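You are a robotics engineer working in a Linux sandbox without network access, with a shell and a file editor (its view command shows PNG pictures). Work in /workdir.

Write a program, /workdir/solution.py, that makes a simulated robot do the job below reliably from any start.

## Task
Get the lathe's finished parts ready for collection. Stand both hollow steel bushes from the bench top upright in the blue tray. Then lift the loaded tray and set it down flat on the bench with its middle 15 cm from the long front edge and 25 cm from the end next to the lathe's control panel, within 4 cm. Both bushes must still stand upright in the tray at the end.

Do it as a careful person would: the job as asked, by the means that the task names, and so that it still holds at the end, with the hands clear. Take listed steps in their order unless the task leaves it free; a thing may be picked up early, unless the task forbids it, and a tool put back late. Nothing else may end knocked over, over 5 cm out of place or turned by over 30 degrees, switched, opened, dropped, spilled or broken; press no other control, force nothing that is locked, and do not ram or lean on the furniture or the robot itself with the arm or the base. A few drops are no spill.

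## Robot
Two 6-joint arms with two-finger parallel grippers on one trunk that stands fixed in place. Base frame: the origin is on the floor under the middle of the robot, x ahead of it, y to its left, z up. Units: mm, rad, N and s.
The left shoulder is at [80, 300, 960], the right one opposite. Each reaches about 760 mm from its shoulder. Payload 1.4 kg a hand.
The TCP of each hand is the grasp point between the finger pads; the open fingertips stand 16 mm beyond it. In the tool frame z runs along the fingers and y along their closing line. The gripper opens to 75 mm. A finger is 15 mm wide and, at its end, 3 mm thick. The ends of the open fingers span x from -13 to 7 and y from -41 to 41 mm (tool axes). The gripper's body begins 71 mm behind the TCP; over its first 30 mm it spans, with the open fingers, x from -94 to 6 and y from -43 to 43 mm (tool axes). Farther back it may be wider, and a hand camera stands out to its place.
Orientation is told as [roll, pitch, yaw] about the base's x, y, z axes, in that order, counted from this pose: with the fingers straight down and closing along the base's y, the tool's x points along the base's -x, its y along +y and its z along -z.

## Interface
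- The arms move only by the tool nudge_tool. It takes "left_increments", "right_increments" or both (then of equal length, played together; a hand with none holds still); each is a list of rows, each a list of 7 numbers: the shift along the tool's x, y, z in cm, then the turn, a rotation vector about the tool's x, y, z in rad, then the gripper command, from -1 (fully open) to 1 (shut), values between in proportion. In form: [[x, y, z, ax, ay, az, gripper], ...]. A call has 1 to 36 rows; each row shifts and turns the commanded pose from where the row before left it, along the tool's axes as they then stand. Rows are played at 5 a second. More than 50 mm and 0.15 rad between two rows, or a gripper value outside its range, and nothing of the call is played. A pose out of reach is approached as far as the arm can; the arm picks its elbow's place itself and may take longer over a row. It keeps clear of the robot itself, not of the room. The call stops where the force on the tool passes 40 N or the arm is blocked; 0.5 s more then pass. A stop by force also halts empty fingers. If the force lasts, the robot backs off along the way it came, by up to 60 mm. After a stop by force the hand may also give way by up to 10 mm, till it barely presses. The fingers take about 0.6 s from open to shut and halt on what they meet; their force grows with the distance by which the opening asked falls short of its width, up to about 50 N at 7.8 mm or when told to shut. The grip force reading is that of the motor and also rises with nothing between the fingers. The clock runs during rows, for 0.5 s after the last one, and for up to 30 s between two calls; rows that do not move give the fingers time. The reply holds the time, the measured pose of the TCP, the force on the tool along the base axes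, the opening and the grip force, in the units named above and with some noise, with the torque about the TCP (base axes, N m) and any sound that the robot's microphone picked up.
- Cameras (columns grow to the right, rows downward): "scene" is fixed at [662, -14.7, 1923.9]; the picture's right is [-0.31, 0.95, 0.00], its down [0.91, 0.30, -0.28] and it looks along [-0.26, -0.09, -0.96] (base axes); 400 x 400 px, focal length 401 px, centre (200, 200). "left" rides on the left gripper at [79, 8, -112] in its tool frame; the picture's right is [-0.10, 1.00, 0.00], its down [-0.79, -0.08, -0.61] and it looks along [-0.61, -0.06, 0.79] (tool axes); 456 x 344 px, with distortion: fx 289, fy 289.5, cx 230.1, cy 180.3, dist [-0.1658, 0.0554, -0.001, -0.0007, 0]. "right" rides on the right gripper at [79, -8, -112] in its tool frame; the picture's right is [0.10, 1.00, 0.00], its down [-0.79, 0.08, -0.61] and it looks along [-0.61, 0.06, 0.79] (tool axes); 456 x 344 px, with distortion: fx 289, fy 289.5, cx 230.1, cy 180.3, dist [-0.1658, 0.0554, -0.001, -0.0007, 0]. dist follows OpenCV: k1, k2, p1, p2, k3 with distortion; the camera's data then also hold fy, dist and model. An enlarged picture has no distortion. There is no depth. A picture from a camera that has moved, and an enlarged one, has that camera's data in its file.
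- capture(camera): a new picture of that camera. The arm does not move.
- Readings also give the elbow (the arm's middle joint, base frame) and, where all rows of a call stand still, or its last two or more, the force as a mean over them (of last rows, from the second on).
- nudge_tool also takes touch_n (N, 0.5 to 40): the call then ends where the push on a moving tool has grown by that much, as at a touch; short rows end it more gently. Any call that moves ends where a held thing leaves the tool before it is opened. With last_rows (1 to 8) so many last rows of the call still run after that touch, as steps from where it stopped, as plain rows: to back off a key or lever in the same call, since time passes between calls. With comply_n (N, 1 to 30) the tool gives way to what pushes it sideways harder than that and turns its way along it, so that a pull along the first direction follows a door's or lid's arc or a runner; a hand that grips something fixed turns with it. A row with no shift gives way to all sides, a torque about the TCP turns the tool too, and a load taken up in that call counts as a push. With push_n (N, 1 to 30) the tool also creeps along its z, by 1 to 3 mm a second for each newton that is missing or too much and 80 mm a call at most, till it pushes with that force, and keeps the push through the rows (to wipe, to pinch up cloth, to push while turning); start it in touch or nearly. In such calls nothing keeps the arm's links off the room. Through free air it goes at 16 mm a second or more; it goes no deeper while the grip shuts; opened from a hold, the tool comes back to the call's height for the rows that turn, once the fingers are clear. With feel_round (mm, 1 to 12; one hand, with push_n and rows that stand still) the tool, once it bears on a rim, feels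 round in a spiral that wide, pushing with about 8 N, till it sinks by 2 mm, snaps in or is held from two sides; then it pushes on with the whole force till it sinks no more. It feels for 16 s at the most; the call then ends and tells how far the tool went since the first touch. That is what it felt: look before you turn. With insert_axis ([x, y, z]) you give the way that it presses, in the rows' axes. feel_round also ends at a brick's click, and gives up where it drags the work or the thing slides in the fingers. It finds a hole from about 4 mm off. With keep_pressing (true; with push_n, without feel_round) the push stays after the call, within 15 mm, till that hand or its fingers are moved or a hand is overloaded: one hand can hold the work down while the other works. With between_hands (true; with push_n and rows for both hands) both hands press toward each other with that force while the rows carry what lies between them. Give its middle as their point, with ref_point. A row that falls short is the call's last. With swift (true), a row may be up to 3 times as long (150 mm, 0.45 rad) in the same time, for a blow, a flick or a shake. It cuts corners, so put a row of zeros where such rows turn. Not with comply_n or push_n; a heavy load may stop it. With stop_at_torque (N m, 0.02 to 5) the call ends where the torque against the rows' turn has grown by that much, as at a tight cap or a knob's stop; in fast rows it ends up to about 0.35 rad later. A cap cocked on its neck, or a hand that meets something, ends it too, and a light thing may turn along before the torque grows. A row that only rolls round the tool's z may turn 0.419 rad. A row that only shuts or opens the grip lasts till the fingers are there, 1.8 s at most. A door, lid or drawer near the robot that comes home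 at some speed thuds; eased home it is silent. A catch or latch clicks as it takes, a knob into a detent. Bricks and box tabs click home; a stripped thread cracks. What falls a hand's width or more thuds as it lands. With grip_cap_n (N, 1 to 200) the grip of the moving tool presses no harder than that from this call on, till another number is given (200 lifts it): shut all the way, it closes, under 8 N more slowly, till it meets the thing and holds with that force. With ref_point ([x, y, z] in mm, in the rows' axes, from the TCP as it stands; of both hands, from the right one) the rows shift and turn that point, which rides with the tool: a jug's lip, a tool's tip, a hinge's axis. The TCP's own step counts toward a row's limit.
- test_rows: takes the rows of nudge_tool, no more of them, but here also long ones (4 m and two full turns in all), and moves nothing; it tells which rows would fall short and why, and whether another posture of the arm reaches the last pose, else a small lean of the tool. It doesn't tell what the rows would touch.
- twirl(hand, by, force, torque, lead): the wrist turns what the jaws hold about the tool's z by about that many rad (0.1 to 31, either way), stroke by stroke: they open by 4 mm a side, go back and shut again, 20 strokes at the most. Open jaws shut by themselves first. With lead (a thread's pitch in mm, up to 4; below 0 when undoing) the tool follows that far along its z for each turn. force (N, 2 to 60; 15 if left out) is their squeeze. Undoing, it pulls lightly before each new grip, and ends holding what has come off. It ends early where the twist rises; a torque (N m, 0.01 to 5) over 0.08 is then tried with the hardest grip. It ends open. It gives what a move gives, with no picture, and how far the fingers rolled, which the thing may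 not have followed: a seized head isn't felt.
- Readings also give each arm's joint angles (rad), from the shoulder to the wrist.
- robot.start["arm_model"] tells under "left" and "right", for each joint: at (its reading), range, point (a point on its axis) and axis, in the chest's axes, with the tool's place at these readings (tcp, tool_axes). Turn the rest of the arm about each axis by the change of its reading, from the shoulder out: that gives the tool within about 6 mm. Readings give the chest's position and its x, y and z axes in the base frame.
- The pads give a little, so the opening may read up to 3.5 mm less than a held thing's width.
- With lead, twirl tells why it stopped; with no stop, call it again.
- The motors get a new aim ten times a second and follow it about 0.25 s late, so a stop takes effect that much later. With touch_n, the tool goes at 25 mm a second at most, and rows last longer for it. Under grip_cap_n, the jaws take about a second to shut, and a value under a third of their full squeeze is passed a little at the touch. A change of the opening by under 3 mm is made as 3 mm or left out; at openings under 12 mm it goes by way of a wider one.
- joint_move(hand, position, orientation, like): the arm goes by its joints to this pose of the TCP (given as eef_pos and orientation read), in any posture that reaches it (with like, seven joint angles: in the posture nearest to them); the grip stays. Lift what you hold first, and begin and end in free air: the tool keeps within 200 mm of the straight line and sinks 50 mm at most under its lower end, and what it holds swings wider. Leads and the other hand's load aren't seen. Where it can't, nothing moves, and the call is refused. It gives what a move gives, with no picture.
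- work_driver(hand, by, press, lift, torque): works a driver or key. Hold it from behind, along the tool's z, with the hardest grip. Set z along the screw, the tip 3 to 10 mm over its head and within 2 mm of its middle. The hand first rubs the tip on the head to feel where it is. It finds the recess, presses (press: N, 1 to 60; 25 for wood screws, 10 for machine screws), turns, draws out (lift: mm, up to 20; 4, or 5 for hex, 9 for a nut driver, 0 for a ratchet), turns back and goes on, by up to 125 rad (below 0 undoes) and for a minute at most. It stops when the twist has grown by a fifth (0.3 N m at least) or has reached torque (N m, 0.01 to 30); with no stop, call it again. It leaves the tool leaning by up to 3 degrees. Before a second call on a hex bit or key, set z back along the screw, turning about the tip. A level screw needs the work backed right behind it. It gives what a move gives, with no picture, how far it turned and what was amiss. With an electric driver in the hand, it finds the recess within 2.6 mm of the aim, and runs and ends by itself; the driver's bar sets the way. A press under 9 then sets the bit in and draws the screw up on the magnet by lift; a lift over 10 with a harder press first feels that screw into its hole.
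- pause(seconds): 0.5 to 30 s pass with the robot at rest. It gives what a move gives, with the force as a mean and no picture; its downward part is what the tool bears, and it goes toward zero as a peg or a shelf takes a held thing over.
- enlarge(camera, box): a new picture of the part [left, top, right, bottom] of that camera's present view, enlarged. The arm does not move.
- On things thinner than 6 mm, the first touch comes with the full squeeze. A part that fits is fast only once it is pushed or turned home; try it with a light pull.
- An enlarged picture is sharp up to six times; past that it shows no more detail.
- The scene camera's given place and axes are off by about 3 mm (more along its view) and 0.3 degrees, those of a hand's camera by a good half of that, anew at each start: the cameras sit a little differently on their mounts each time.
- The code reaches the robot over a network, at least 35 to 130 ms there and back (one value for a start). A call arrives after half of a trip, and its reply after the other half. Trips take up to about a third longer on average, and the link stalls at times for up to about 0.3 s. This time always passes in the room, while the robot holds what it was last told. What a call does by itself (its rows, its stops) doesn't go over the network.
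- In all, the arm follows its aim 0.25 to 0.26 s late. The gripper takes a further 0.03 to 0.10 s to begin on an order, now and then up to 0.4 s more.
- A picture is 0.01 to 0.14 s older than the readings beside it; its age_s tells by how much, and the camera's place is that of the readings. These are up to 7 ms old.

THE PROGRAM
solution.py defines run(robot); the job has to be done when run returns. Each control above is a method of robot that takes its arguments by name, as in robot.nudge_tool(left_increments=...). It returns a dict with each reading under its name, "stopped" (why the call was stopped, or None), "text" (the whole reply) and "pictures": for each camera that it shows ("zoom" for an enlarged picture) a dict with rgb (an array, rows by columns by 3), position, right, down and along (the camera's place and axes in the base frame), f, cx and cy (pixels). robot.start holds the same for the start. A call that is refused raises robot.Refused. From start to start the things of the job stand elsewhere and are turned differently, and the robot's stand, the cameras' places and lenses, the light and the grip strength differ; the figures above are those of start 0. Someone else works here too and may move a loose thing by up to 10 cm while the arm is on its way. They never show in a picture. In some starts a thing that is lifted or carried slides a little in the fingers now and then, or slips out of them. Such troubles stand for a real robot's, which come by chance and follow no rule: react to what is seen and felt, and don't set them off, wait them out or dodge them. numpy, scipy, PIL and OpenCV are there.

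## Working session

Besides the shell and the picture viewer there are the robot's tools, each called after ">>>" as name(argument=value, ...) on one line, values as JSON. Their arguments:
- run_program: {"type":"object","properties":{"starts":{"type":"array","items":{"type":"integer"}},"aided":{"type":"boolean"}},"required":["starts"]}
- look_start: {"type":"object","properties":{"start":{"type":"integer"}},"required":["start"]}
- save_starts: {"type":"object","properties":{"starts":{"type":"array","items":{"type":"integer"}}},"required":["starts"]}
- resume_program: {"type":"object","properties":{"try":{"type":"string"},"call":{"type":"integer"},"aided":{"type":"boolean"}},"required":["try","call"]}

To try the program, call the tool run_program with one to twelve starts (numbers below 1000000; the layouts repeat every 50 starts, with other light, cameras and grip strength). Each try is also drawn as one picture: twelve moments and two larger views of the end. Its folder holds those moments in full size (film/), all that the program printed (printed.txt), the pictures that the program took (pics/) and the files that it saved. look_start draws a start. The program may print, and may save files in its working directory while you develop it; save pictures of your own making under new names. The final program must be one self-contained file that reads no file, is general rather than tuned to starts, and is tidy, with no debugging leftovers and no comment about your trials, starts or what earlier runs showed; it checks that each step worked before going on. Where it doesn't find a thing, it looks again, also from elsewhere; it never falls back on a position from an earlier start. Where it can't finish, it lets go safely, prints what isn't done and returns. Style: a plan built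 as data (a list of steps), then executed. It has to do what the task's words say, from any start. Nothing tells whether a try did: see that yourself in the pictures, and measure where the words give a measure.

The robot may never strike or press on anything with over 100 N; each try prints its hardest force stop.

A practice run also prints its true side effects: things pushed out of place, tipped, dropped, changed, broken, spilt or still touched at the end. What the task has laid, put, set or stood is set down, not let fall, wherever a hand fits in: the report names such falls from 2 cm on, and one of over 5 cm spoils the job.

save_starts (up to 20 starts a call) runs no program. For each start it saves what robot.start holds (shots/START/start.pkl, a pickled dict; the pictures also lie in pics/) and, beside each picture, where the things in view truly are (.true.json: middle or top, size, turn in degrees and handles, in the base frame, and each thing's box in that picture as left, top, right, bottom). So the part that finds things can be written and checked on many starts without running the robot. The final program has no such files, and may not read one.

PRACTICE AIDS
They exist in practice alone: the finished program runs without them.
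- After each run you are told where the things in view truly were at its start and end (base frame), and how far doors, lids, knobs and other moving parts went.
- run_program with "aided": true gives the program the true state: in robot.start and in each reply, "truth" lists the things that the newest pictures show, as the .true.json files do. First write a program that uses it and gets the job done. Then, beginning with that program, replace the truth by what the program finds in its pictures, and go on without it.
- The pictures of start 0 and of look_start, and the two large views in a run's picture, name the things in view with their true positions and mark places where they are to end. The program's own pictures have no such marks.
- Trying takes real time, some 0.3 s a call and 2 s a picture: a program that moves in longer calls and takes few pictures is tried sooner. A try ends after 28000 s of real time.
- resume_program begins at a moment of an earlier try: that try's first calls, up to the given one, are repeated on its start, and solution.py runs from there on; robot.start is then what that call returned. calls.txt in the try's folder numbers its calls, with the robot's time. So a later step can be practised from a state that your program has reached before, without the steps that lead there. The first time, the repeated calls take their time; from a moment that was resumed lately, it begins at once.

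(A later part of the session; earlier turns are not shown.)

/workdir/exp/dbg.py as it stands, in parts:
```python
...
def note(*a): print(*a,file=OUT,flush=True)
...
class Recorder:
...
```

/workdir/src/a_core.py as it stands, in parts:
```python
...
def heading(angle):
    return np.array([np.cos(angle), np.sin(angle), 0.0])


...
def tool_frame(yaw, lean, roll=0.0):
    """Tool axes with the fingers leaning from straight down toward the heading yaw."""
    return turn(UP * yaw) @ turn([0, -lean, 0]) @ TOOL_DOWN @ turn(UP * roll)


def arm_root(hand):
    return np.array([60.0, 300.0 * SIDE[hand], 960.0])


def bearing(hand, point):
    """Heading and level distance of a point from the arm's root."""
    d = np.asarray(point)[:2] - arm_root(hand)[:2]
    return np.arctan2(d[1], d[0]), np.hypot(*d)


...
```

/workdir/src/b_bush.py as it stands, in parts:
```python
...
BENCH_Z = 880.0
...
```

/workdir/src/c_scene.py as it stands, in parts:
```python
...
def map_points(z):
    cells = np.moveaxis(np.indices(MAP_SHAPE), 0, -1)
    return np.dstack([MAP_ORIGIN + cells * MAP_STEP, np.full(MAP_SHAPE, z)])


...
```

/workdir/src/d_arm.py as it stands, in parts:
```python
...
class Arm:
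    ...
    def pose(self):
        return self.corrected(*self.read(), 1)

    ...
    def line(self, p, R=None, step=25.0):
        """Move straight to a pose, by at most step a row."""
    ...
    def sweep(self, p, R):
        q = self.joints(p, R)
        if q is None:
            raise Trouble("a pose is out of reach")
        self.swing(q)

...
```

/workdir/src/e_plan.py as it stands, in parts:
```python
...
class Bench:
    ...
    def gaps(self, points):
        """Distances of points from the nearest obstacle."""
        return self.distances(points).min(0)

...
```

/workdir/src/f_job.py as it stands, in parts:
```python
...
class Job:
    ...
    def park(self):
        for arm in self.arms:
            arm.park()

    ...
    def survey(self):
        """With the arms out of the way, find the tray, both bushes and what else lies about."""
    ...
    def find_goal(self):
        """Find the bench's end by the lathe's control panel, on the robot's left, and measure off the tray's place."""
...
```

```bash
cd /workdir && sed -n 85,118p src/e_plan.py && cat src/c_scene.py && cat build.sh exp/dbg.py o.sh && cat t5.py
```

```text
    def place_tray(self, middle, yaw):
        """Note where the tray is now; what stood in it has come along."""
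        middle, axes = np.append(middle[:2], BENCH_Z), turn(yaw * UP)
        if self.tray is not None and axes[:, 0] @ self.tray_axes[:, 0] < 0:
            axes = turn((yaw + np.pi) * UP)
        for bush in self.loaded():
            bush.middle = middle + axes @ self.in_tray_frame(bush.middle)
        self.tray, self.tray_axes = middle, axes

    def map_clutter(self, view, likeness):
        """Map the distance to all that lies on the bench besides the tray and the bushes."""
        points = map_points(BENCH_Z)
        taken = (np.nan_to_num(likeness, nan=1) < 0.3) & ((points - self.front) @ self.back > 20)
        for share in (0, 0.5, 1):
            level = points + (view["position"] - points) * share * BUSH_HEIGHT / (view["position"][2] - BENCH_Z)
            taken &= (np.abs(self.in_tray_frame(level)[..., :2]) > TRAY_HALF + 7).any(-1)
            for bush in self.bushes:
                taken &= np.linalg.norm((level - bush.middle)[..., :2], axis=-1) > (28 if bush.upright else 36)
        self.clutter = ndimage.distance_transform_edt(~ndimage.binary_opening(taken)) * MAP_STEP

    # -- room

    def obstacles(self, points):
        """For each kind of obstacle, its level distances from the points and the height of its top."""
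        found = [(np.nan_to_num(map_values(self.clutter, points), nan=99), BENCH_Z + CLUTTER_HEIGHT)]
        if self.tray is not None:
            beyond = np.abs(self.in_tray_frame(points)[..., :2]) - TRAY_HALF
            wall = np.maximum(np.linalg.norm(np.maximum(beyond, 0), axis=-1), -beyond.max(-1) - TRAY_WALL)
            found.append((wall, BENCH_Z + TRAY_HEIGHT))
        for bush in self.bushes:
            radius = BUSH_RADIUS + 1 if bush.upright else 26
            found.append((np.linalg.norm((points - bush.middle)[..., :2], axis=-1) - radius, bush.middle[2] + BUSH_HEIGHT / 2))
        return found


# ---------------------------------------------------------------- seeing the tray and the bench

TRAY_HALF, TRAY_HEIGHT, TRAY_FLOOR, TRAY_WALL = np.array([125.0, 85.0]), 28.0, 4.0, 3.0
LABEL_HALF = 50.0
MAP_STEP, MAP_ORIGIN, MAP_SHAPE = 2.5, np.array([150.0, -750.0]), (420, 680)


def map_points(z):
    cells = np.moveaxis(np.indices(MAP_SHAPE), 0, -1)
    return np.dstack([MAP_ORIGIN + cells * MAP_STEP, np.full(MAP_SHAPE, z)])


def map_values(layer, points):
    return sample(layer, ((points[..., :2] - MAP_ORIGIN) / MAP_STEP)[..., ::-1])


def plan_view(view, image, z):
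    """An image laid out on the level plane at height z, rows along x; NaN where nothing is seen."""
    points = map_points(z)
    pixels = project(view, points)
    pixels[(points - view["position"]) @ view["along"] < 50] = -9
    return sample(image, pixels)


def blueness(rgb):
    image = cv2.GaussianBlur(rgb.astype(np.float32), (0, 0), 0.7)
    return (image[..., 2] - image[..., :2].mean(-1)) / (image.mean(-1) + 20)


def spot_tray(view):
    """Rough middle, heading and match of the tray-sized blue patch on the bench."""
    blue = plan_view(view, blueness(view["rgb"]), BENCH_Z + TRAY_HEIGHT / 2)[::2, ::2]
    near = np.hypot(*np.moveaxis(map_points(0)[::2, ::2, :2] - [500, 0], -1, 0)) < 450
    blue = np.nan_to_num(np.clip((blue - np.nanmedian(blue[near]) - 0.15) / 0.2, 0, 1))
    offsets = grid(*[np.arange(-36, 37) * 2 * MAP_STEP] * 2)
    best = (-1.0, None, None)
    for yaw in np.arange(0, np.pi, np.pi / 36):
        beyond = (np.abs(offsets @ turn(UP * yaw)[:2, :2]) - TRAY_HALF).max(1).reshape(73, 73)
        inside, around = beyond < -3, (beyond > 8) & (beyond < 28)
        match = cv2.filter2D(blue, -1, inside / inside.sum() - around / around.sum(), borderType=cv2.BORDER_CONSTANT)
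        cell = np.unravel_index(np.argmax(match * near), match.shape)
        if match[cell] > best[0]:
            best = (match[cell], np.append(MAP_ORIGIN + np.array(cell) * 2 * MAP_STEP, BENCH_Z), yaw)
    return best[1], best[2], best[0]


def tray_outline(eye):
    """Points and tangents, in the tray's own frame, of its outline as seen from eye."""
    points, tangents = [], []
    for k in range(4):
        out, along = heading(k * np.pi / 2), heading((k + 1) * np.pi / 2)
        half, length = TRAY_HALF[k % 2], TRAY_HALF[1 - k % 2]
        outside = eye @ out > half
        for s in np.arange(14 - length, length - 13, 4.0):
            if not (outside and k % 2 and abs(s) < LABEL_HALF):
                points.append(out * half + along * s + UP * (1.0 if outside else TRAY_HEIGHT))
                tangents.append(along)
    return np.array(points), np.array(tangents)


def fit_tray(view, middle, axes, spread, pivot=None):
    """Middle, axes and seen share of the tray near a guess.

    spread tells how far the guess may be off: level shift, height, turn and tilt (mm, rad) about the pivot.
    """
    blue = np.clip(blueness(view["rgb"]), -0.1, 0.6)
    if "hidden" in view:
        blue[view["hidden"]] = np.nan
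    sigma = np.array(spread, float)[[0, 0, 1, 3, 3, 2]]
    scale = view["f"] / np.linalg.norm(view["position"] - middle)
    pivot = middle if pivot is None else pivot

    def posed(x):
        twist = turn(x[3:] * sigma[3:])
        return pivot + twist @ (middle - pivot) + x[:3] * sigma[:3], twist @ axes

    x, share = np.zeros(6), 0.0
    for reach in (45, 25, 12, 6, 4):
        p, R = posed(x)
        points, tangents = tray_outline((view["position"] - p) @ R)
        pixels = project(view, p + points @ R.T)
        normals = (project(view, p + (points + tangents) @ R.T) - pixels) @ [[0, 1], [-1, 0]]
        normals /= np.linalg.norm(normals, axis=1, keepdims=True) + 1e-9
        offsets = np.linspace(-reach * scale - 4, reach * scale + 4, 161)
        profiles = sample(blue, pixels[:, None] + offsets[:, None] * normals[:, None])
        blur = max(1.0, reach * scale / 12) / (offsets[1] - offsets[0])
        falls = -ndimage.gaussian_filter1d(profiles, blur, axis=1, order=1, truncate=2.5) * blur * 2.5
        picks = np.argmax(np.nan_to_num(falls) * (1 - 0.5 * (offsets / offsets[-1]) ** 2), 1)
        good = np.nan_to_num(falls[np.arange(len(picks)), picks]) > 0.1
        if good.sum() < 15:
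            return middle, axes, 0.0
        targets = pixels + offsets[picks, None] * normals

        def misses(x):
            p, R = posed(x)
            return ((project(view, p + points[good] @ R.T) - targets[good]) * normals[good]).sum(1) / scale

        def cost(x):
            miss = misses(x) / max(reach / 6, 0.8)
            return np.append(0.4 * np.sign(miss) * np.sqrt(np.log1p(miss ** 2)), x)

        x = least_squares(cost, x, max_nfev=25).x
        share = (np.abs(misses(x)) < 2.5).sum() / len(points)
    return (*posed(x), share)


def peaks(layer, least):
    """Points of the bench at which a map has a peak above least, the highest first."""
    cells = np.argwhere((layer == ndimage.maximum_filter(layer, 21)) & (layer > least))
    return map_points(BENCH_Z)[tuple(cells[np.argsort(-layer[tuple(cells.T)])].T)]


def spot_standing(view):
    """The places that look most like a standing bush in a wide picture."""
    field = edge_field(view, 0.6 if "hidden" not in view else 1.5)
    middles = map_points(BENCH_Z + BUSH_HEIGHT / 2 + 1)
    match = np.zeros(MAP_SHAPE, np.float32)
    for i, j in grid(np.arange(40, 320, 40), np.arange(80, 520, 40)):
        tile = np.s_[i:i + 40, j:j + 40]
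        points, tangents = Bush(middles[i + 20, j + 20]).edges(view["position"])
        match[tile] = edge_match(view, field, middles[tile][:, :, None] + points[::2], tangents[::2])
    return peaks(match, 0.05)


def spot_new(view, earlier):
    """The places of bush-sized blots that an earlier picture of the fixed camera does not show."""
    image = view["rgb"].astype(np.float32)
    blot, change = (np.abs(image - other).sum(2) for other in (cv2.medianBlur(view["rgb"], 31), earlier["rgb"]))
    size = cv2.GaussianBlur(np.minimum(blot, change), (0, 0), view["f"] / 100)
    return peaks(np.nan_to_num(plan_view(view, size - np.median(size), BENCH_Z + 25)), 6)


def bench_likeness(view, sure):
    """Plan view of how closely the colour matches that of the bench top round the point sure."""
    logs = np.log(cv2.GaussianBlur(view["rgb"].astype(np.float32), (0, 0), 1.0) + 8)
    tone = np.dstack([(logs[..., 2] - logs[..., 1]) / 0.09, (logs[..., 0] - logs[..., 1]) / 0.09, logs[..., 1] / 0.55])
    if "hidden" in view:
        tone[view["hidden"]] = np.nan
    tone = plan_view(view, tone, BENCH_Z)
    near = tone[(np.linalg.norm(map_points(0)[..., :2] - sure[:2], axis=-1) < 160) & np.isfinite(tone).all(-1)]
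    if len(near) < 200:
        return np.full(MAP_SHAPE, np.nan, np.float32)
    usual = np.median(near, 0)
    for _ in range(5):
        usual = np.average(near, 0, np.exp(-2 * ((near - usual) ** 2).sum(1)) + 1e-9)
    return np.exp(-((tone - usual) ** 2).sum(-1)).astype(np.float32)


def bench_edge(likeness, angles, allowed):
    """Straight border of the bench: its outward heading, a point on it and the length that is seen.

    allowed tells for an array of points whether the border may pass there.
    """
    smooth = cv2.GaussianBlur(likeness, (0, 0), 1.0)
    falls = -np.nan_to_num(np.dstack(np.gradient(smooth)))
    points = map_points(BENCH_Z)
    keep = (np.linalg.norm(falls, axis=-1) > 0.04) & allowed(points)
    points, falls = points[keep], falls[keep]
    best = (0.0, np.zeros(3), 0.0)
    for angle in angles if len(points) else ():
        out = heading(angle)
        beyond = np.nan_to_num(map_values(smooth, points[None] + out * np.array([15, 35, 60])[:, None, None]))
        square = np.clip(falls @ out[:2] / np.linalg.norm(falls, axis=1), 0, 1) ** 8
        weights = falls @ out[:2] * square * (1 - beyond.max(0)) * MAP_STEP
        offsets = points @ out
        bins = np.round(offsets - offsets.min()).astype(int)
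        lengths = np.convolve(np.bincount(bins, weights), np.cos(np.linspace(-1.4, 1.4, 23)))
        if lengths.max() > best[2]:
            on = np.abs(bins + 11 - np.argmax(lengths)) < 9
            best = (angle, np.average(points[on], 0, weights[on] + 1e-9), lengths.max())
    return best
#!/bin/bash
# ./build.sh [extra files]: development build;  ./build.sh final: the clean program
cd /workdir
if [ "$1" = final ]; then cat src/*.py | grep -v '#DBG' > solution.py; else cat src/*.py exp/dbg.py "$@" > solution.py; fi
python3 -m py_compile solution.py && python3 -m pyflakes solution.py 2>/dev/null; true


import pickle
np.set_printoptions(precision=1, suppress=True, linewidth=200)
OUT=open('out.txt','w'); LOG=[]; LAST={}
def note(*a): print(*a,file=OUT,flush=True)
def odd(r): return [l for l in r['text'].split('\n') if not l.startswith(('left_','right_','chest','time','left joints','right joints'))]
def TR(name,near=None):
    c=[a for a in LAST.get('truth',[]) if name in a['name'] and 'centre' in a and 'blank' not in a['name'] and ('tray'!=name or 'finished' in a['name'])]
    if near is not None: c.sort(key=lambda a:np.linalg.norm(a['centre']-near))
    return '' if not c else f"T={c[0]['centre']} y{c[0]['yaw']} t{c[0]['tilt']} z{c[0]['foot_top_z']}"
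def PEEK(job,name,arm):
    if 'truth' in job.scene.robot.start:
        job.scene.robot.capture(camera=arm.hand); note('  PEEK',arm.pose()[0],TR(name,arm.pose()[0]))
class Recorder:
    def __init__(s,r): s.r=r; s.start=r.start; s.Refused=r.Refused
    def __getattr__(s,n):
        def f(**k):
            r=getattr(s.r,n)(**k)
            if 'truth' in r and r.get('pictures'): LAST['truth']=r['truth']
            if n=='nudge_tool' and [l for l in odd(r) if not l.startswith('stops so far')]: note('ODD',odd(r))
            return r
        return f
    def save(s): pass
_look=Arm.look
def look(self,*a):
    v=_look(self,*a); VIEWS.append((self.hand,self.pose(),v,LAST.get('truth'),self.width)); pickle.dump(VIEWS[-1],open('view%02d.pkl'%len(VIEWS),'wb')); note('  view',len(VIEWS)); return v
VIEWS=[]; Arm.look=look
SHOTS=[]
def SHOT(job,bush,arm):
    if 'truth' in job.scene.robot.start:
        v=job.scene.look(bush.middle,90); SHOTS.append((v,arm.pose(),bush.foot)); pickle.dump(SHOTS,open('shots.pkl','wb'))
        job.scene.robot.capture(camera=arm.hand) if not TR('bush',bush.foot) else None
        p,R=arm.pose(); note('  SHOT tip',p+16*R[:,2],'F',arm.reading[arm.hand+'_contact_force'],TR('bush',bush.foot))

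def HARNESS(job): pass
def FINAL(job):
    b=job.bench; note('FINAL tray',b.tray,'goal',b.goal,[(x.middle,x.upright) for x in b.bushes],'t',job.arms[0].reading['time'],job.arms[1].reading['time'])
    for a in LAST.get('truth',[]):
        if a['name']=='inspection bench' and b.tray is not None:
            t=np.radians(a['yaw']); left=-heading(t); back=np.array([left[1],-left[0],0]); g=np.array(a['top'])-210*back+560*left
            for c in LAST['truth']:
                if c['name']=='finished parts tray' and 'centre' in c: note('FINAL true miss',(c['centre']-g)[:2],'goal error',(b.goal-g)[:2])
#!/bin/bash
# last run's out.txt for each given start; G = lines to leave out
for s in "$@"; do d=$(ls -d runs/*_start$s | sort -t/ -k2 -n | tail -1); echo "== $d"; grep -Ev "${G:-^  (line|sweep|view|ODD)}" $d/out.txt | sed 's/  */ /g; s/\[ /[/g; s/\. / /g; s/\.\]/]/g; s/\.0,/,/g; s/\.0\]/]/g' | cut -c1-170; done
from dev import *
import time,sys
G=load_src(); G['note']=lambda *a:None; globals().update(G); np.set_printoptions(precision=0,suppress=True,linewidth=150); rad=np.radians
def setup(s):
    r=start(s)
    class R_: start=r
    arms=[Arm(R_,h) for h in SIDE]
    T=truth(s); t=T['finished parts tray']; b=Bench(); b.tray=np.array(t['centre'])-[0,0,14]; b.tray_axes=turn(UP*rad(t['yaw']))
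    B=bench_of(T.values()) or bench_of([dict(name='inspection bench',top=[690,{22:-410,30:-310}.get(s%50,-360),880],yaw=-90)])
    b.front,b.back,b.goal=B[0],B[1],B[0]+150*B[1]-250*B[2]
    b.bushes=[Bush(np.array(T[n]['centre'],float)) for n in ('coolant-wet bush','turned bush')]
    v=r['pictures']['scene']
    return arms,b
if __name__=='__main__':
  for s in range(50):
    arms,b=setup(s)
    t0=time.time(); c=b.plan_carry(arms); t1=time.time()
    P=[b.plan_loading(arms,x,c.spots) for x in b.bushes]
    print(s,c.arm.hand[0],'%.0f'%(c.cost-20),c.point[:2],'l%.0f t%.0f'%(np.degrees(np.arccos(-c.axes[2,2])),np.degrees(turn_between(b.tray_axes,c.end_axes)[2])),'|',*['%s r%.0f c%.0f l%.0f;'%(p.hold.arm.hand[0],bearing(p.hold.arm.hand,p.bush.foot)[1],p.cost,np.degrees(np.arccos(-p.axes[2,2]))) if p else '-' for p in P],end=' ')
    for p,x in zip(P,b.bushes):
        if not p or p.cost>14:
            t0=time.time(); q=cheapest(b.plan_pull(a,x) for a in arms); out=heading(bearing(q.arm.hand,x.foot)[0])
            print('PULL c%.0f b%.0f l%.0f s%.0f'%(q.cost,(q.offset+16*q.axes[:,2])@out,np.degrees(np.arccos(-q.axes[2,2])),np.linalg.norm(q.stroke)),'%.1fs'%(time.time()-t0),end='')
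    print()
```

```bash
cd /workdir && ls; ls runs | tail -5; ls runs/$(ls runs | tail -1) | head; cat exp/probe.py; cat exp/peek.py
```

```text
__pycache__
build.sh
cal.py
dev.py
ed.py
exp
firsts.py
h.sh
kinfit.py
ly.py
mont.py
moves.py
o.sh
pics
pulls.py
pv.py
px.sh
runs
shots
slides.py
solution.py
src
src_old1
src_old2
start0
t1.py
t10.py
t11.py
t12.py
t13.py
t14.py
t15.py
t16.py
t17.py
t18.py
t19.py
t2.py
t3.py
t4.py
t5.py
t6.py
t7.py
t8.py
t9.py
tab.py
v.png
041_start449
042_start413
043_start413
044_start413
045_start413
calls.txt
film
film.png
pics
printed.txt
probe.pkl
solution.py
import pickle, numpy as np
def run(robot):
    out={'start':dict(robot.start)}
    for c in ('left','right','scene'):
        r=robot.capture(camera=c); out[c]=r['pictures'][c]
        if c=='scene':
            for a in r['truth']:
                if ('finished' in a['name'] or 'bush' in a['name']) and 'centre' in a: print({k:v for k,v in a.items() if k in('name','centre','yaw','tilt','foot_top_z','axes')})
    out['zoom']=robot.enlarge(camera='scene',box=[110,130,290,310])['pictures']['zoom']
    pickle.dump(out,open('probe.pkl','wb'))
    print([l for l in robot.start['text'].split('\n') if 'eef' in l or 'orient' in l])

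_travel=Arm.travel
def travel(self,way,step,turning=False):
    for w in way:
        _travel(self,[w],step,turning)
        if turning:
            v=self.look(); note('  PEEK',self.pose()[0],TR('tray'),self.width)
Arm.travel=travel
```

```bash
cd /workdir && G='^  (view|ODD)' ./o.sh 413 | head -5; grep -Ev '^  (view|ODD)' runs/041_start413/out.txt | sed 's/  */ /g; s/\[ /[/g' | cut -c1-200 | head -120; cat runs/041_start413/printed.txt | tail -30
```

```text
== runs/045_start413
 sweep left [317. 300. 986.5] miss [-0.6 0.1 -0.2] q [0. -0.3 2.1 0.9 1.6 -0. ]
 sweep left [174.1 544.7 1020. ] miss [0.5 0.6 1.1] q [-1.1 -0.1 1.8 1.2 1.6 -0. ]
 sweep right [317.2 -298.1 985.7] miss [-0.5 0.2 2.6] q [0. -0.3 2.1 0.9 1.6 -0. ]
 sweep right [174.1 -544.7 1020. ] miss [-1. -1.3 -0.1] q [-1.1 -0.1 1.8 1.2 1.6 -0. ]
 tray [588.5 -107.6 880. ] 80.0 match 0.98 share 1.00 
 bush [749.6 -10.6 900. ] 0.79 
 bush [557.2 -320.1 900. ] 0.83 
 front 180.0 [381.7 -23.8 880. ] 522.7647888744808
STEP find the tray's place on the bench
 end [635. 392.7 880. ] 364.45852287486196
 goal [532.3 143.1 880. ]
 tray [588.5 -107.7 880. ] 80.0 match 0.98 share 1.00 
 bush [749.5 -10.6 900. ] 0.79 
 bush [557.8 -320.4 900. ] 0.83 
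STEP stand the first bush in the tray
PLAN [('right', array([557.8, -320.4, 900. ]), 'cost 3.1 lean 43')] | carry 54.3 left [123.5 20. 21.6]
 sweep left [700.2 4.3 971.9] miss [-0.2 -1.5 -3.1] q [0.4 0.9 1.2 -0.3 1.8 1.6]
 sight bush [-3.1 -1.6 14.7] [-0.9 -1.4 0. ] 0.48 
 learn left [2.9 2.7 -14.2] [0.1 0.7 0. ]
 line left [704.7 2.2 958.9] miss [0.6 -0.7 -3.5] [-0.2 -0.3 0.3] trim [0. 0. 0.] [0. 0. 0.] q3 1.24
 sight bush [2.3 -1.6 -1.8] [0.3 -1.4 0. ] 0.42 
 learn left [0.7 3.6 -11.9] [-0.3 1.1 -0. ]
 line left [716.6 -3.1 948.9] miss [-0.7 -2.1 -7.2] [0.2 0.5 -0.1] trim [0. 0. 0.] [0. 0. 0.] q3 1.13
 line left [716.6 -3.1 948.9] miss [-0.4 -0.7 1. ] [-0. 0. -0.] trim [-0.7 -2.1 -7.2] [0. 0. 0.] q3 1.13
 sight bush [-1.8 -1.3 0.3] [1.7 -4. 0. ] 0.35 
 learn left [2.7 6.6 -11.4] [-1.6 2.3 -0. ]
PULL r 756 cost -4.8 beyond 21 lean 72 [-35.1 48.7 -0. ] [0.4 1.3 0.7 -0.1 1.8 1.6]
 line left [751.6 -21. 941.9] miss [0.1 -1. -2.3] [0.4 0.7 -0.2] trim [-0.7 -2.1 -7.2] [0. 0. 0.] q3 0.67
 line left [751.6 -21. 913.9] miss [-1.5 1.9 -14.6] [0.9 1.6 -0.1] trim [-0.7 -2.1 -7.2] [0. 0. 0.] q3 0.68
 line left [716.6 27.7 913.9] miss [-2.5 11.5 -18.3] [2.5 3.6 0.2] trim [-0.6 -2.2 -7.2] [0. 0. 0.] q3 1.23
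 line left [716.6 27.7 973.9] miss [2.7 5. 22.2] [0.1 -1.1 0.1] trim [-0.6 -2.2 -7.2] [0. 0. 0.] q3 1.20
 sweep left [174.1 544.7 1020. ] miss [-0.3 -2.9 2.4] q [-1.1 -0.1 1.8 1.2 1.6 -0. ]
 tray [575.7 -87.9 880. ] 90.0 match 0.97 share 1.00 
 bush [749.6 -10.6 900. ] 0.80 
 bush [557.8 -320.4 900. ] 0.83 
STEP stand the first bush in the tray
PLAN [('right', array([557.8, -320.4, 900. ]), 'cost 3.1 lean 40')] | carry 54.2 left [123.5 20. 21.6]
 sweep right [700.2 -24.2 972.9] miss [0.8 4. -2.9] q [0.4 0.9 1.3 -0.2 1.8 1.6]
 sight bush [2.2 -1.7 0.4] [-0.3 0.9 0. ] 0.63 
 learn right [-1.9 2.5 -0.8] [-0. -0.4 0. ]
 line right [704.8 -22.2 959.9] miss [1.7 0.3 -4.4] [0.2 0.3 -0.1] trim [0. 0. 0.] [0. 0. 0.] q3 1.22
 line right [704.8 -22.2 959.9] miss [-0.2 0. 0.5] [0.2 0.1 -0.1] trim [1.7 0.3 -4.4] [0. 0. 0.] q3 1.21
 sight bush [0.5 0.2 -0.2] [-0.9 0. 0. ] 0.59 
 learn right [-2.5 2.1 -0.7] [0.3 -0.5 -0. ]
 line right [716.8 -17.2 949.9] miss [-1.6 0.3 -2.1] [-0.4 0.8 -0.1] trim [1.7 0.3 -4.4] [0. 0. 0.] q3 1.10
 sight bush [3.6 -1.3 -1.2] [-0.3 -0.9 0. ] 0.53 
 learn right [-5.1 4.5 0.8] [0.5 -0.2 -0. ]
PULL r 748 cost 9.4 beyond 21 lean 72 [-53.3 27.5 -0. ] [0.4 1.3 0.6 -0. 1.8 1.6]
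 line right [752. -0.3 941.9] miss [-1.8 -0.3 -4.9] [-0.4 0.7 -0.2] trim [1.7 0.3 -4.4] [0. 0. 0.] q3 0.57
 line right [752. -0.3 941.9] miss [-0.5 -1.2 -0.5] [-0.4 0.6 -0.2] trim [-0.1 0. -9.3] [0. 0. 0.] q3 0.59
 line right [752. -0.3 913.9] miss [-2.2 -1.2 -12.6] [-0.7 1.7 -0.2] trim [-0.1 0. -9.3] [0. 0. 0.] q3 0.63
 line right [698.7 27.2 913.9] miss [-10.6 6.6 -12.8] [-1.9 3.9 1.2] trim [-0.1 0. -9.3] [0. 0. 0.] q3 1.08
 line right [698.7 27.2 973.9] miss [-2.2 4.3 24.5] [0.5 -0.9 0.6] trim [-0.1 0. -9.3] [0. 0. 0.] q3 1.04
 sweep right [704.6 25.2 992. ] miss [-2.9 4.5 16. ] q [0.5 1. 1. -0.1 1.9 1.7]
 sweep right [174.1 -544.7 1020. ] miss [-1.5 4.6 0.8] q [-1.1 -0.1 1.8 1.2 1.6 -0. ]
 tray [545. -87.7 880. ] 95.0 match 0.97 share 1.00 
 bush [721.4 -3.1 900. ] 0.81 
 bush [557.8 -320.4 900. ] 0.83 
STEP stand the first bush in the tray
PLAN [('right', array([557.8, -320.4, 900. ]), 'cost 2.1 lean 38')] | carry 41.0 left [0. 83.5 22.3]
 sweep left [673.9 15.3 974. ] miss [0.8 -2.9 -4.1] q [0.4 0.8 1.3 -0.2 1.5 1.5]
 sight bush [-1.3 -4.1 12.9] [-0.9 -0.9 0. ] 0.62 
 learn left [0. 4.1 -12.4] [0.2 0.5 0. ]
 line left [678.5 13.2 961. ] miss [0. -3.7 -4. ] [-0. 0.1 -0.3] trim [0. 0. 0.] [0. 0. 0.] q3 1.26
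 line left [678.5 13.2 961. ] miss [1.6 1.6 0.2] [-0.1 -0.2 0. ] trim [0. -3.7 -4. ] [0. 0. 0.] q3 1.26
 sight bush [-0.8 -0.4 0.6] [-0.3 -1.4 0. ] 0.59 
 learn left [1.2 4.9 -12.6] [0. 1. -0.]
 line left [690.3 7.8 951. ] miss [0.2 1.8 -1.5] [0.2 0.2 0.1] trim [0. -3.7 -4. ] [0. 0. 0.] q3 1.19
 sight bush [0.6 0.3 -0.8] [0.6 -1.1 0. ] 0.58 
 learn left [1.1 4.8 -11.6] [-0.4 1.3 -0. ]
PULL r 728 cost -9.4 beyond 24 lean 68 [-34.7 48.9 -0. ] [0.4 1.2 0.8 -0. 1.5 1.5]
 line left [728.5 -9.7 943. ] miss [0.5 3.9 -4.7] [0.4 0.6 -0.2] trim [0. -3.7 -4. ] [0. 0. 0.] q3 0.77
 line left [728.5 -9.7 943. ] miss [-0.3 1.2 -3.1] [0.5 0.7 -0.3] trim [0.5 0.1 -8.7] [0. 0. 0.] q3 0.78
 line left [728.5 -9.7 915. ] miss [-1.7 1.9 -9.2] [0.7 1.5 -0.3] trim [0.5 0.1 -8.7] [0. 0. 0.] q3 0.83
 line left [693.7 39.3 915. ] miss [-4.7 8.5 -10.1] [1.9 3.3 0.3] trim [0.5 0.2 -8.7] [0. 0. 0.] q3 1.28
 line left [693.7 39.3 975. ] miss [0.7 3.9 23.3] [0.2 -1.1 0.1] trim [0.5 0.2 -8.7] [0. 0. 0.] q3 1.23
 sweep left [174.1 544.7 1020. ] miss [-3.7 0. 4.1] q [-1.1 -0.1 1.8 1.2 1.6 -0. ]
 tray [545. -87.7 880. ] 95.0 match 0.97 share 1.00 
 bush [557.8 -320.4 900. ] 0.83 
 bush [698.8 21.5 900. ] 0.81 
STEP stand the first bush in the tray
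PLAN [('right', array([557.8, -320.4, 900. ]), 'cost 2.1 lean 38')] | carry 41.0 left [0. 83.5 22.3]
 sweep left [651.3 37.1 976. ] miss [2.6 -1.3 -0.9] q [0.4 0.7 1.4 0. 1.6 1.6]
 sight bush [-1.1 -2.2 12.7] [0. -0.6 0. ] 0.54 
 learn left [0.4 2.6 -12.5] [-0.1 0.2 0. ]
 line left [655.9 35.1 963. ] miss [1.1 -1.5 -2.5] [0. 0.3 0. ] trim [0. 0. 0.] [0. 0. 0.] q3 1.35
 sight bush [-0.8 -1.7 -0.5] [0.3 -0.9 0. ] 0.60 
 learn left [0.7 4.7 -11.7] [-0.3 0.5 -0. ]
 line left [667.8 29.9 953. ] miss [1.8 -1.9 -2.5] [0.1 -0.1 0.1] trim [0. 0. 0.] [0. 0. 0.] q3 1.29
 sight bush [0.4 -1.2 0. ] [-0.9 -0.9 0. ] 0.52 
 learn left [0.3 5.6 -11.5] [-0.2 0.9 0. ]
PULL r 697 cost -12.0 beyond 24 lean 60 [-43.5 41.3 -0. ] [0.4 1. 1. 0.1 1.7 1.6]
 line left [706.3 13.1 945. ] miss [0. -1.1 -7.1] [0.2 0.9 0.2] trim [0. 0. 0.] [0. 0. 0.] q3 0.94
 line left [706.3 13.1 945. ] miss [-0.6 -0.1 -1.2] [0.2 0.6 0.1] trim [0. -1.1 -7.1] [0. 0. 0.] q3 0.94
 line left [706.3 13.1 917. ] miss [-2.2 1.3 -7.1] [0.6 1.4 -0.1] trim [0. -1.1 -7.1] [0. 0. 0.] q3 0.99
 line left [662.8 54.5 917. ] miss [-7. 10.1 -9.9] [2. 3.4 -0.1] trim [0. -1.1 -7.1] [0. 0. 0.] q3 1.43
 line left [662.8 54.5 977. ] miss [1.4 4.4 20.8] [0.2 -0.9 -0.2] trim [0. -1.1 -7.1] [0. 0. 0.] q3 1.35
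 sweep left [174.1 544.7 1020. ] miss [-1.3 1.4 2.5] q [-1.1 -0.1 1.8 1.2 1.6 -0. ]
 tray [544.9 -87.7 880. ] 95.0 match 0.97 share 1.00 
 bush [557.6 -320. 900. ] 0.83 
 bush [673.9 38.4 900. ] 0.80 
STEP stand the first bush in the tray
PLAN [('right', array([557.6, -320. , 900. ]), 'cost 2.1 lean 38'), ('left', array([673.9, 38.4, 900. ]), 'cost 22.7 lean 58')] | carry 41.0 left [0. 83.5 22.3]
 sweep left [627.1 55. 976.5] miss [0.5 -2.5 -2.1] q [0.3 0.6 1.5 0. 1.5 1.5]
 sight bush [0.3 -2.9 11.4] [-0.3 -1.1 0. ] 0.60 
 learn left [-0.9 2.7 -10.9] [-0.1 0.5 0. ]
 line left [631.7 53.1 963.5] miss [1. -1.8 -1.1] [0.1 -0.2 -0.2] trim [0. 0. 0.] [0. 0. 0.] q3 1.46
 sight bush [-1.5 -1.5 0.2] [-0.6 -0.3 0. ] 0.61 
 learn left [0.1 4.5 -10.9] [0.1 0.7 0. ]
 line left [643.7 48. 953.5] miss [1.1 -0.8 -0.8] [0. -0.4 -0.1] trim [0. 0. 0.] [0. 0. 0.] q3 1.40
 sight bush [-0.9 -0.1 0.7] [-0.3 -0.9 0. ] 0.57 
 learn left [1.2 4.9 -11.4] [0.1 1. 0. ]
PULL r 667 cost -12.3 beyond 24 lean 58 [-36. 48. -0.] [0.3 0.9 1.1 0.1 1.5 1.5]
 line left [682.3 31.5 945.5] miss [0.1 0.6 -7. ] [0.4 0.5 0.1] trim [0. 0. 0.] [0. 0. 0.] q3 1.11
 line left [682.3 31.5 945.5] miss [-1.3 0.4 -2.4] [0.4 0.6 0.1] trim [0.1 0.6 -7. ] [0. 0. 0.] q3 1.11
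 line left [682.3 31.5 917.5] miss [-2.1 1. -6.3] [0.5 0.8 0.1] trim [0.1 0.6 -7. ] [0. 0. 0.] q3 1.17
 line left [646.3 79.5 917.5] miss [-6.8 9.1 -7.5] [1.7 2.6 0.3] trim [0. 0.6 -7. ] [0. 0. 0.] q3 1.51
 line left [646.3 79.5 977.5] miss [1.5 4.2 20. ] [0.3 -1.4 0.2] trim [0. 0.6 -7. ] [0. 0. 0.] q3 1.43
 sweep left [174.1 544.7 1020. ] miss [-2.7 1.2 3.8] q [-1.1 -0.1 1.8 1.2 1.6 -0. ]
 tray [545. -87.7 880. ] 95.0 match 0.97 share 1.00 
Trouble: the tray is no longer where it was
Trouble: a bush is out of reach
Trouble: a bush is out of reach
Trouble: a bush is out of reach
Trouble: a bush is out of reach
Trouble: a bush is out of reach
Trouble: a bush is out of reach
Trouble: a bush is out of reach
Trouble: a bush is out of reach
Trouble: a bush is out of reach
Trouble: a bush is out of reach
Trouble: a bush is out of reach
Trouble: a bush is out of reach
Trouble: a bush is out of reach
Trouble: a bush is out of reach
Trouble: a bush is out of reach
Trouble: a bush is out of reach
Trouble: a bush is out of reach
Trouble: a bush is out of reach
Trouble: a bush is out of reach
Trouble: a bush is out of reach
Not done: stand the second bush in the tray; lift the loaded tray to its placegrep: runs/045_start413/out.txt: No such file or directory
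```

```bash
cd /workdir && cat > exp/rail.py <<'EOF'

def run(robot):
    robot = Recorder(robot)
    job = Job(robot); job.survey(); job.find_goal()
    arm = job.arms[0]; b = job.bench
    P = map_points(BENCH_Z)[::4, ::4].reshape(-1, 3)
    r = np.linalg.norm((P - arm_root('left'))[:, :2], axis=1)
    P = P[(r > 500) & (r < 580) & ((P - b.front) @ b.back > 60) & (P[:,1] < b.goal[1] + 150)]
    c = P[np.argmax(b.gaps(P))]; az = bearing('left', c)[0]
    note('place', c, b.gaps(c[None]))
    for side in (1, -1):
      for opening in (0, 46):
        R = tool_frame(az, np.radians(88), side * np.pi / 2)
        p = np.append((c + 80 * heading(az))[:2], 985)
        arm.opening = float(opening); arm.sweep(p, R)
        out = []
        for z in range(975, 899, -5):
            arm.line(np.append(p[:2], z), step=5); out.append(arm.pose()[0][2])
        note('RES', side, opening, np.array(out))
        arm.line(p)
      arm.park()
EOF
./build.sh exp/rail.py
```

```text
(no output)
```

>>> run_program(starts=[0])

```text
start 0: the program ran to its end; ended at 100 s after 83 calls; force stops 0; side effects: none; picture: runs/046_start0/film.png
truly, at the start (base frame, mm): turned bush middle [530.0, -372.0, 900.0], turned -49.0 degrees; finished parts tray top [404.0, -123.0, 882.0], turned -98.0 degrees; coolant-wet bush middle [621.0, 84.0, 900.0], turned 34.0 degrees; finished parts tray middle [404.0, -123.0, 894.0], turned -98.0 degrees; inspection bench top [690.0, -410.0, 880.0], turned -90.0 degrees; parts scale tare button middle [644.0, -545.0, 899.0], slid to -0.0 (shut 0.0, open 2.0); hex key set middle [601.0, -260.0, 894.0], turned -75.0 degrees; parts scale middle [730.0, -490.0, 889.0], turned -90.0 degrees
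truly, at the end (base frame, mm): turned bush middle [530.0, -372.0, 900.0], turned -49.0 degrees; finished parts tray top [404.0, -123.0, 882.0], turned -98.0 degrees; coolant-wet bush middle [621.0, 84.0, 900.0], turned 34.0 degrees; finished parts tray middle [404.0, -123.0, 894.0], turned -98.0 degrees; inspection bench top [690.0, -410.0, 880.0], turned -90.0 degrees
truly, parts that move: parts scale tare button slides from 0 (shut) to 2 (open) mm: -0 at the start, -0 to -0 on the way, -0 at the end
```

```bash
cd /workdir && ./o.sh 0 | grep -E 'RES|place|STOP'
```

```text
place [560 240 880] [154.2]
RES 1 0 [982.3 976.6 971.7 965.9 960 954.4 950.5 945.8 939.2 935.2 934.4 935.3 936.3 936.7 937.1 936.5]
RES 1 46 [978.4 973.7 967.5 963.4 959.4 954.1 949.4 945.4 942.2 942.7 943.5 944 944.5 945 945.7 945.6]
RES -1 0 [981.4 977.1 971.4 967.6 960.9 955.8 950.8 944.1 938.8 933.6 933.8 934.9 935.9 937.2 937.5 937 ]
RES -1 46 [983.8 976.7 971.9 965.8 959.7 956.5 949.8 944.8 942.2 942.4 942.7 943.1 943.6 943.8 944.3 944.4]
```

```bash
cd /workdir && ls -d runs/*start*31 ; for d in $(ls -d runs/*start*31); do echo == $d; grep -E '^(PULL|  bush|TROUBLE|STEP)' $d/out.txt | sed 's/  */ /g; s/\[ /[/g' | cut -c1-130 | head -14; done
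```

```text
runs/014_start131
runs/020_start231
runs/021_start231
runs/023_start231
runs/024_start231
runs/025_start231
runs/026_start231
runs/027_start231
runs/028_start231
runs/029_start331
runs/030_start331
== runs/014_start131
== runs/020_start231
 bush [413. -211.5 900. ] 0.85 
 bush [815.5 126.6 900. ] 0.74 
STEP find the tray's place on the bench
 bush [413. -211.5 900. ] 0.85 
 bush [815.5 126.6 900. ] 0.74 
STEP stand the first bush in the tray
PULL r 775 cost 106.5 beyond 3 lean 82 [-15.6 3.6 -0. ] [0.2 1.5 0.4 -0.2 1.3 -1.6]
TROUBLE stopped in row 13 (left hand): the arm was blocked; the commanded pose is now the measured one
 bush [413. -211.5 900. ] 0.85 
 bush [815.5 126.6 900. ] 0.73 
STEP stand the first bush in the tray
TROUBLE the bush is no longer where it was
 bush [413. -211.5 900. ] 0.85 
 bush [815.5 126.5 900. ] 0.73 
== runs/021_start231
 bush [413. -211.5 900. ] 0.85 T=[411.0, -210.0, 900.0] y123.0 t0 z[880.0, 920.0]
 bush [815.5 126.62 900. ] 0.74 T=[812.0, 129.0, 900.0] y95.0 t0 z[880.0, 920.0]
STEP find the tray's place on the bench
 bush [413. -211.5 900. ] 0.85 T=[411.0, -210.0, 900.0] y123.0 t0 z[880.0, 920.0]
 bush [815.5 126.62 900. ] 0.74 T=[812.0, 129.0, 900.0] y95.0 t0 z[880.0, 920.0]
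STEP stand the first bush in the tray
PULL r 775 cost 99.1 beyond 3 lean 82 [-15.59 3.58 -0. ] [0.19 1.56 0.35 -0.18 1.29 -1.57]
TROUBLE stopped in row 14 (left hand): the arm was blocked; the commanded pose is now the measured one
TROUBLE stopped in row 25 (left hand): the arm was blocked; the commanded pose is now the measured one
 bush [413. -211.5 900. ] 0.85 T=[411.0, -210.0, 900.0] y123.0 t0 z[880.0, 920.0]
 bush [815.5 126.62 900. ] 0.73 T=[812.0, 129.0, 900.0] y95.0 t0 z[880.0, 920.0]
STEP stand the first bush in the tray
PULL r 775 cost 96.5 beyond 3 lean 82 [-15.59 3.58 -0. ] [0.19 1.54 0.4 -0.22 1.29 -1.56]
TROUBLE stopped in row 14 (left hand): the arm was blocked; the commanded pose is now the measured one
== runs/023_start231
 bush [413. -211.5 900. ] 0.85 
 bush [815.5 126.6 900. ] 0.74 
STEP find the tray's place on the bench
 bush [413. -211.5 900. ] 0.85 
 bush [815.5 126.6 900. ] 0.74 
STEP stand the first bush in the tray
PULL r 775 cost 75.6 beyond 0 lean 80 [-15.6 3.6 -0. ] [0.2 1.5 0.5 -0.2 1.3 -1.6]
 bush [413. -211.5 900. ] 0.85 
 bush [815.5 126.6 900. ] 0.73 
STEP stand the first bush in the tray
PULL r 775 cost 75.7 beyond 0 lean 80 [-15.6 3.6 -0. ] [0.2 1.5 0.5 -0.2 1.3 -1.6]
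 bush [413. -211.5 900. ] 0.85 
 bush [815.5 126.6 900. ] 0.73 
STEP stand the first bush in the tray
== runs/024_start231
 bush [413. -211.5 900. ] 0.85 T=[411.0, -210.0, 900.0] y123.0 t0 z[880.0, 920.0]
 bush [815.5 126.6 900. ] 0.74 T=[812.0, 129.0, 900.0] y95.0 t0 z[880.0, 920.0]
STEP find the tray's place on the bench
 bush [413. -211.5 900. ] 0.85 T=[411.0, -210.0, 900.0] y123.0 t0 z[880.0, 920.0]
 bush [815.5 126.6 900. ] 0.74 T=[812.0, 129.0, 900.0] y95.0 t0 z[880.0, 920.0]
STEP stand the first bush in the tray
PULL r 775 cost 75.7 beyond 0 lean 80 [-15.6 3.6 -0. ] press 14 sink 35
 bush [413. -211.5 900. ] 0.85 T=[411.0, -210.0, 900.0] y123.0 t0 z[880.0, 920.0]
 bush [815.5 126.6 900. ] 0.73 T=[812.0, 129.0, 900.0] y95.0 t0 z[880.0, 920.0]
STEP stand the first bush in the tray
PULL r 775 cost 76.4 beyond 0 lean 80 [-15.6 3.6 -0. ] press 30 sink 35
 bush [413. -211.5 900. ] 0.85 T=[411.0, -210.0, 900.0] y123.0 t0 z[880.0, 920.0]
 bush [815.5 126.5 900. ] 0.73 T=[812.0, 129.0, 900.0] y95.0 t0 z[880.0, 920.0]
STEP stand the first bush in the tray
== runs/025_start231
 bush [413. -211.5 900. ] 0.85 T=[411.0, -210.0, 900.0] y123.0 t0 z[880.0, 920.0]
 bush [815.5 126.6 900. ] 0.74 T=[812.0, 129.0, 900.0] y95.0 t0 z[880.0, 920.0]
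== runs/026_start231
 bush [413. -211.5 900. ] 0.85 T=[411.0, -210.0, 900.0] y123.0 t0 z[880.0, 920.0]
 bush [815.5 126.6 900. ] 0.74 T=[812.0, 129.0, 900.0] y95.0 t0 z[880.0, 920.0]
== runs/027_start231
 bush [413. -211.5 900. ] 0.85 T=[411.0, -210.0, 900.0] y123.0 t0 z[880.0, 920.0]
 bush [815.5 126.6 900. ] 0.74 T=[812.0, 129.0, 900.0] y95.0 t0 z[880.0, 920.0]
STEP find the tray's place on the bench
 bush [413. -211.5 900. ] 0.85 T=[411.0, -210.0, 900.0] y123.0 t0 z[880.0, 920.0]
 bush [815.5 126.6 900. ] 0.74 T=[812.0, 129.0, 900.0] y95.0 t0 z[880.0, 920.0]
STEP stand the first bush in the tray
PULL r 775 cost 94.0 beyond -3 lean 82 [-15.6 3.6 -0. ] press 14 sink 0
 bush [413. -211.5 900. ] 0.85 T=[411.0, -210.0, 900.0] y123.0 t0 z[880.0, 920.0]
 bush [815.5 126.6 900. ] 0.73 T=[812.0, 129.0, 900.0] y95.0 t0 z[880.0, 920.0]
STEP stand the first bush in the tray
PULL r 775 cost 94.1 beyond -3 lean 82 [-15.6 3.6 -0. ] press 26 sink 0
 bush [413. -211.5 900. ] 0.85 T=[411.0, -210.0, 900.0] y123.0 t0 z[880.0, 920.0]
 bush [815.5 126.6 900. ] 0.74 T=[812.0, 129.0, 900.0] y95.0 t0 z[880.0, 920.0]
STEP stand the first bush in the tray
== runs/028_start231
 bush [413. -211.5 900. ] 0.85 T=[411.0, -210.0, 900.0] y123.0 t0 z[880.0, 920.0]
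 bush [815.5 126.6 900. ] 0.74 T=[812.0, 129.0, 900.0] y95.0 t0 z[880.0, 920.0]
STEP find the tray's place on the bench
 bush [413. -211.5 900. ] 0.85 T=[411.0, -210.0, 900.0] y123.0 t0 z[880.0, 920.0]
 bush [815.5 126.6 900. ] 0.74 T=[812.0, 129.0, 900.0] y95.0 t0 z[880.0, 920.0]
STEP stand the first bush in the tray
TROUBLE the bush is no longer where it was
 bush [413. -211.5 900. ] 0.85 T=[411.0, -210.0, 900.0] y123.0 t0 z[880.0, 920.0]
 bush [844.5 59.4 900. ] 0.69 T=[841.0, 62.0, 900.0] y91.0 t0 z[880.0, 920.0]
STEP stand the first bush in the tray
 bush [474.9 -76.8 904. ] 0.78 T=[473.0, -75.0, 904.0] y97.0 t0 z[884.0, 924.0]
 bush [844.6 59.4 900. ] 0.68 T=[841.0, 62.0, 900.0] y91.0 t0 z[880.0, 920.0]
STEP stand the second bush in the tray
TROUBLE a bush is out of reach
== runs/029_start331
 bush [411.6 -205.8 900. ] 0.80 T=[411.0, -210.0, 900.0] y123.0 t0 z[880.0, 920.0]
 bush [812.5 134.6 900. ] 0.59 T=[812.0, 129.0, 900.0] y95.0 t0 z[880.0, 920.0]
STEP find the tray's place on the bench
 bush [411.9 -205.6 900. ] 0.80 T=[411.0, -210.0, 900.0] y123.0 t0 z[880.0, 920.0]
 bush [812.5 134.6 900. ] 0.59 T=[812.0, 129.0, 900.0] y95.0 t0 z[880.0, 920.0]
STEP stand the first bush in the tray
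PULL r 770 cost 149.6 beyond -12 lean 76 [-15.6 3.4 -0. ] p 14 s 0 o 0
 bush [411.6 -205.8 900. ] 0.81 T=[411.0, -210.0, 900.0] y123.0 t0 z[880.0, 920.0]
 bush [812.4 134.6 900. ] 0.59 T=[812.0, 129.0, 900.0] y95.0 t0 z[880.0, 920.0]
STEP stand the first bush in the tray
== runs/030_start331
 bush [411.6 -205.8 900. ] 0.80 T=[411.0, -210.0, 900.0] y123.0 t0 z[880.0, 920.0]
 bush [812.5 134.6 900. ] 0.59 T=[812.0, 129.0, 900.0] y95.0 t0 z[880.0, 920.0]
STEP find the tray's place on the bench
 bush [411.9 -205.6 900. ] 0.80 T=[411.0, -210.0, 900.0] y123.0 t0 z[880.0, 920.0]
 bush [812.5 134.6 900. ] 0.59 T=[812.0, 129.0, 900.0] y95.0 t0 z[880.0, 920.0]
STEP stand the first bush in the tray
PULL r 770 cost 156.3 beyond -12 lean 82 [-15.6 3.4 -0. ] p 14 s 0 o 30
 bush [411.6 -205.8 900. ] 0.81 T=[411.0, -210.0, 900.0] y123.0 t0 z[880.0, 920.0]
 bush [812.5 134.6 900. ] 0.58 T=[812.0, 129.0, 900.0] y95.0 t0 z[880.0, 920.0]
STEP stand the first bush in the tray
PULL r 770 cost 130.7 beyond -9 lean 80 [-15.6 3.4 -0. ] p 20 s 10 o 30
 bush [411.9 -205.6 900. ] 0.80 T=[411.0, -210.0, 900.0] y123.0 t0 z[880.0, 920.0]
 bush [812.2 134.4 900. ] 0.58 T=[812.0, 129.0, 900.0] y95.0 t0 z[880.0, 920.0]
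STEP stand the first bush in the tray
```

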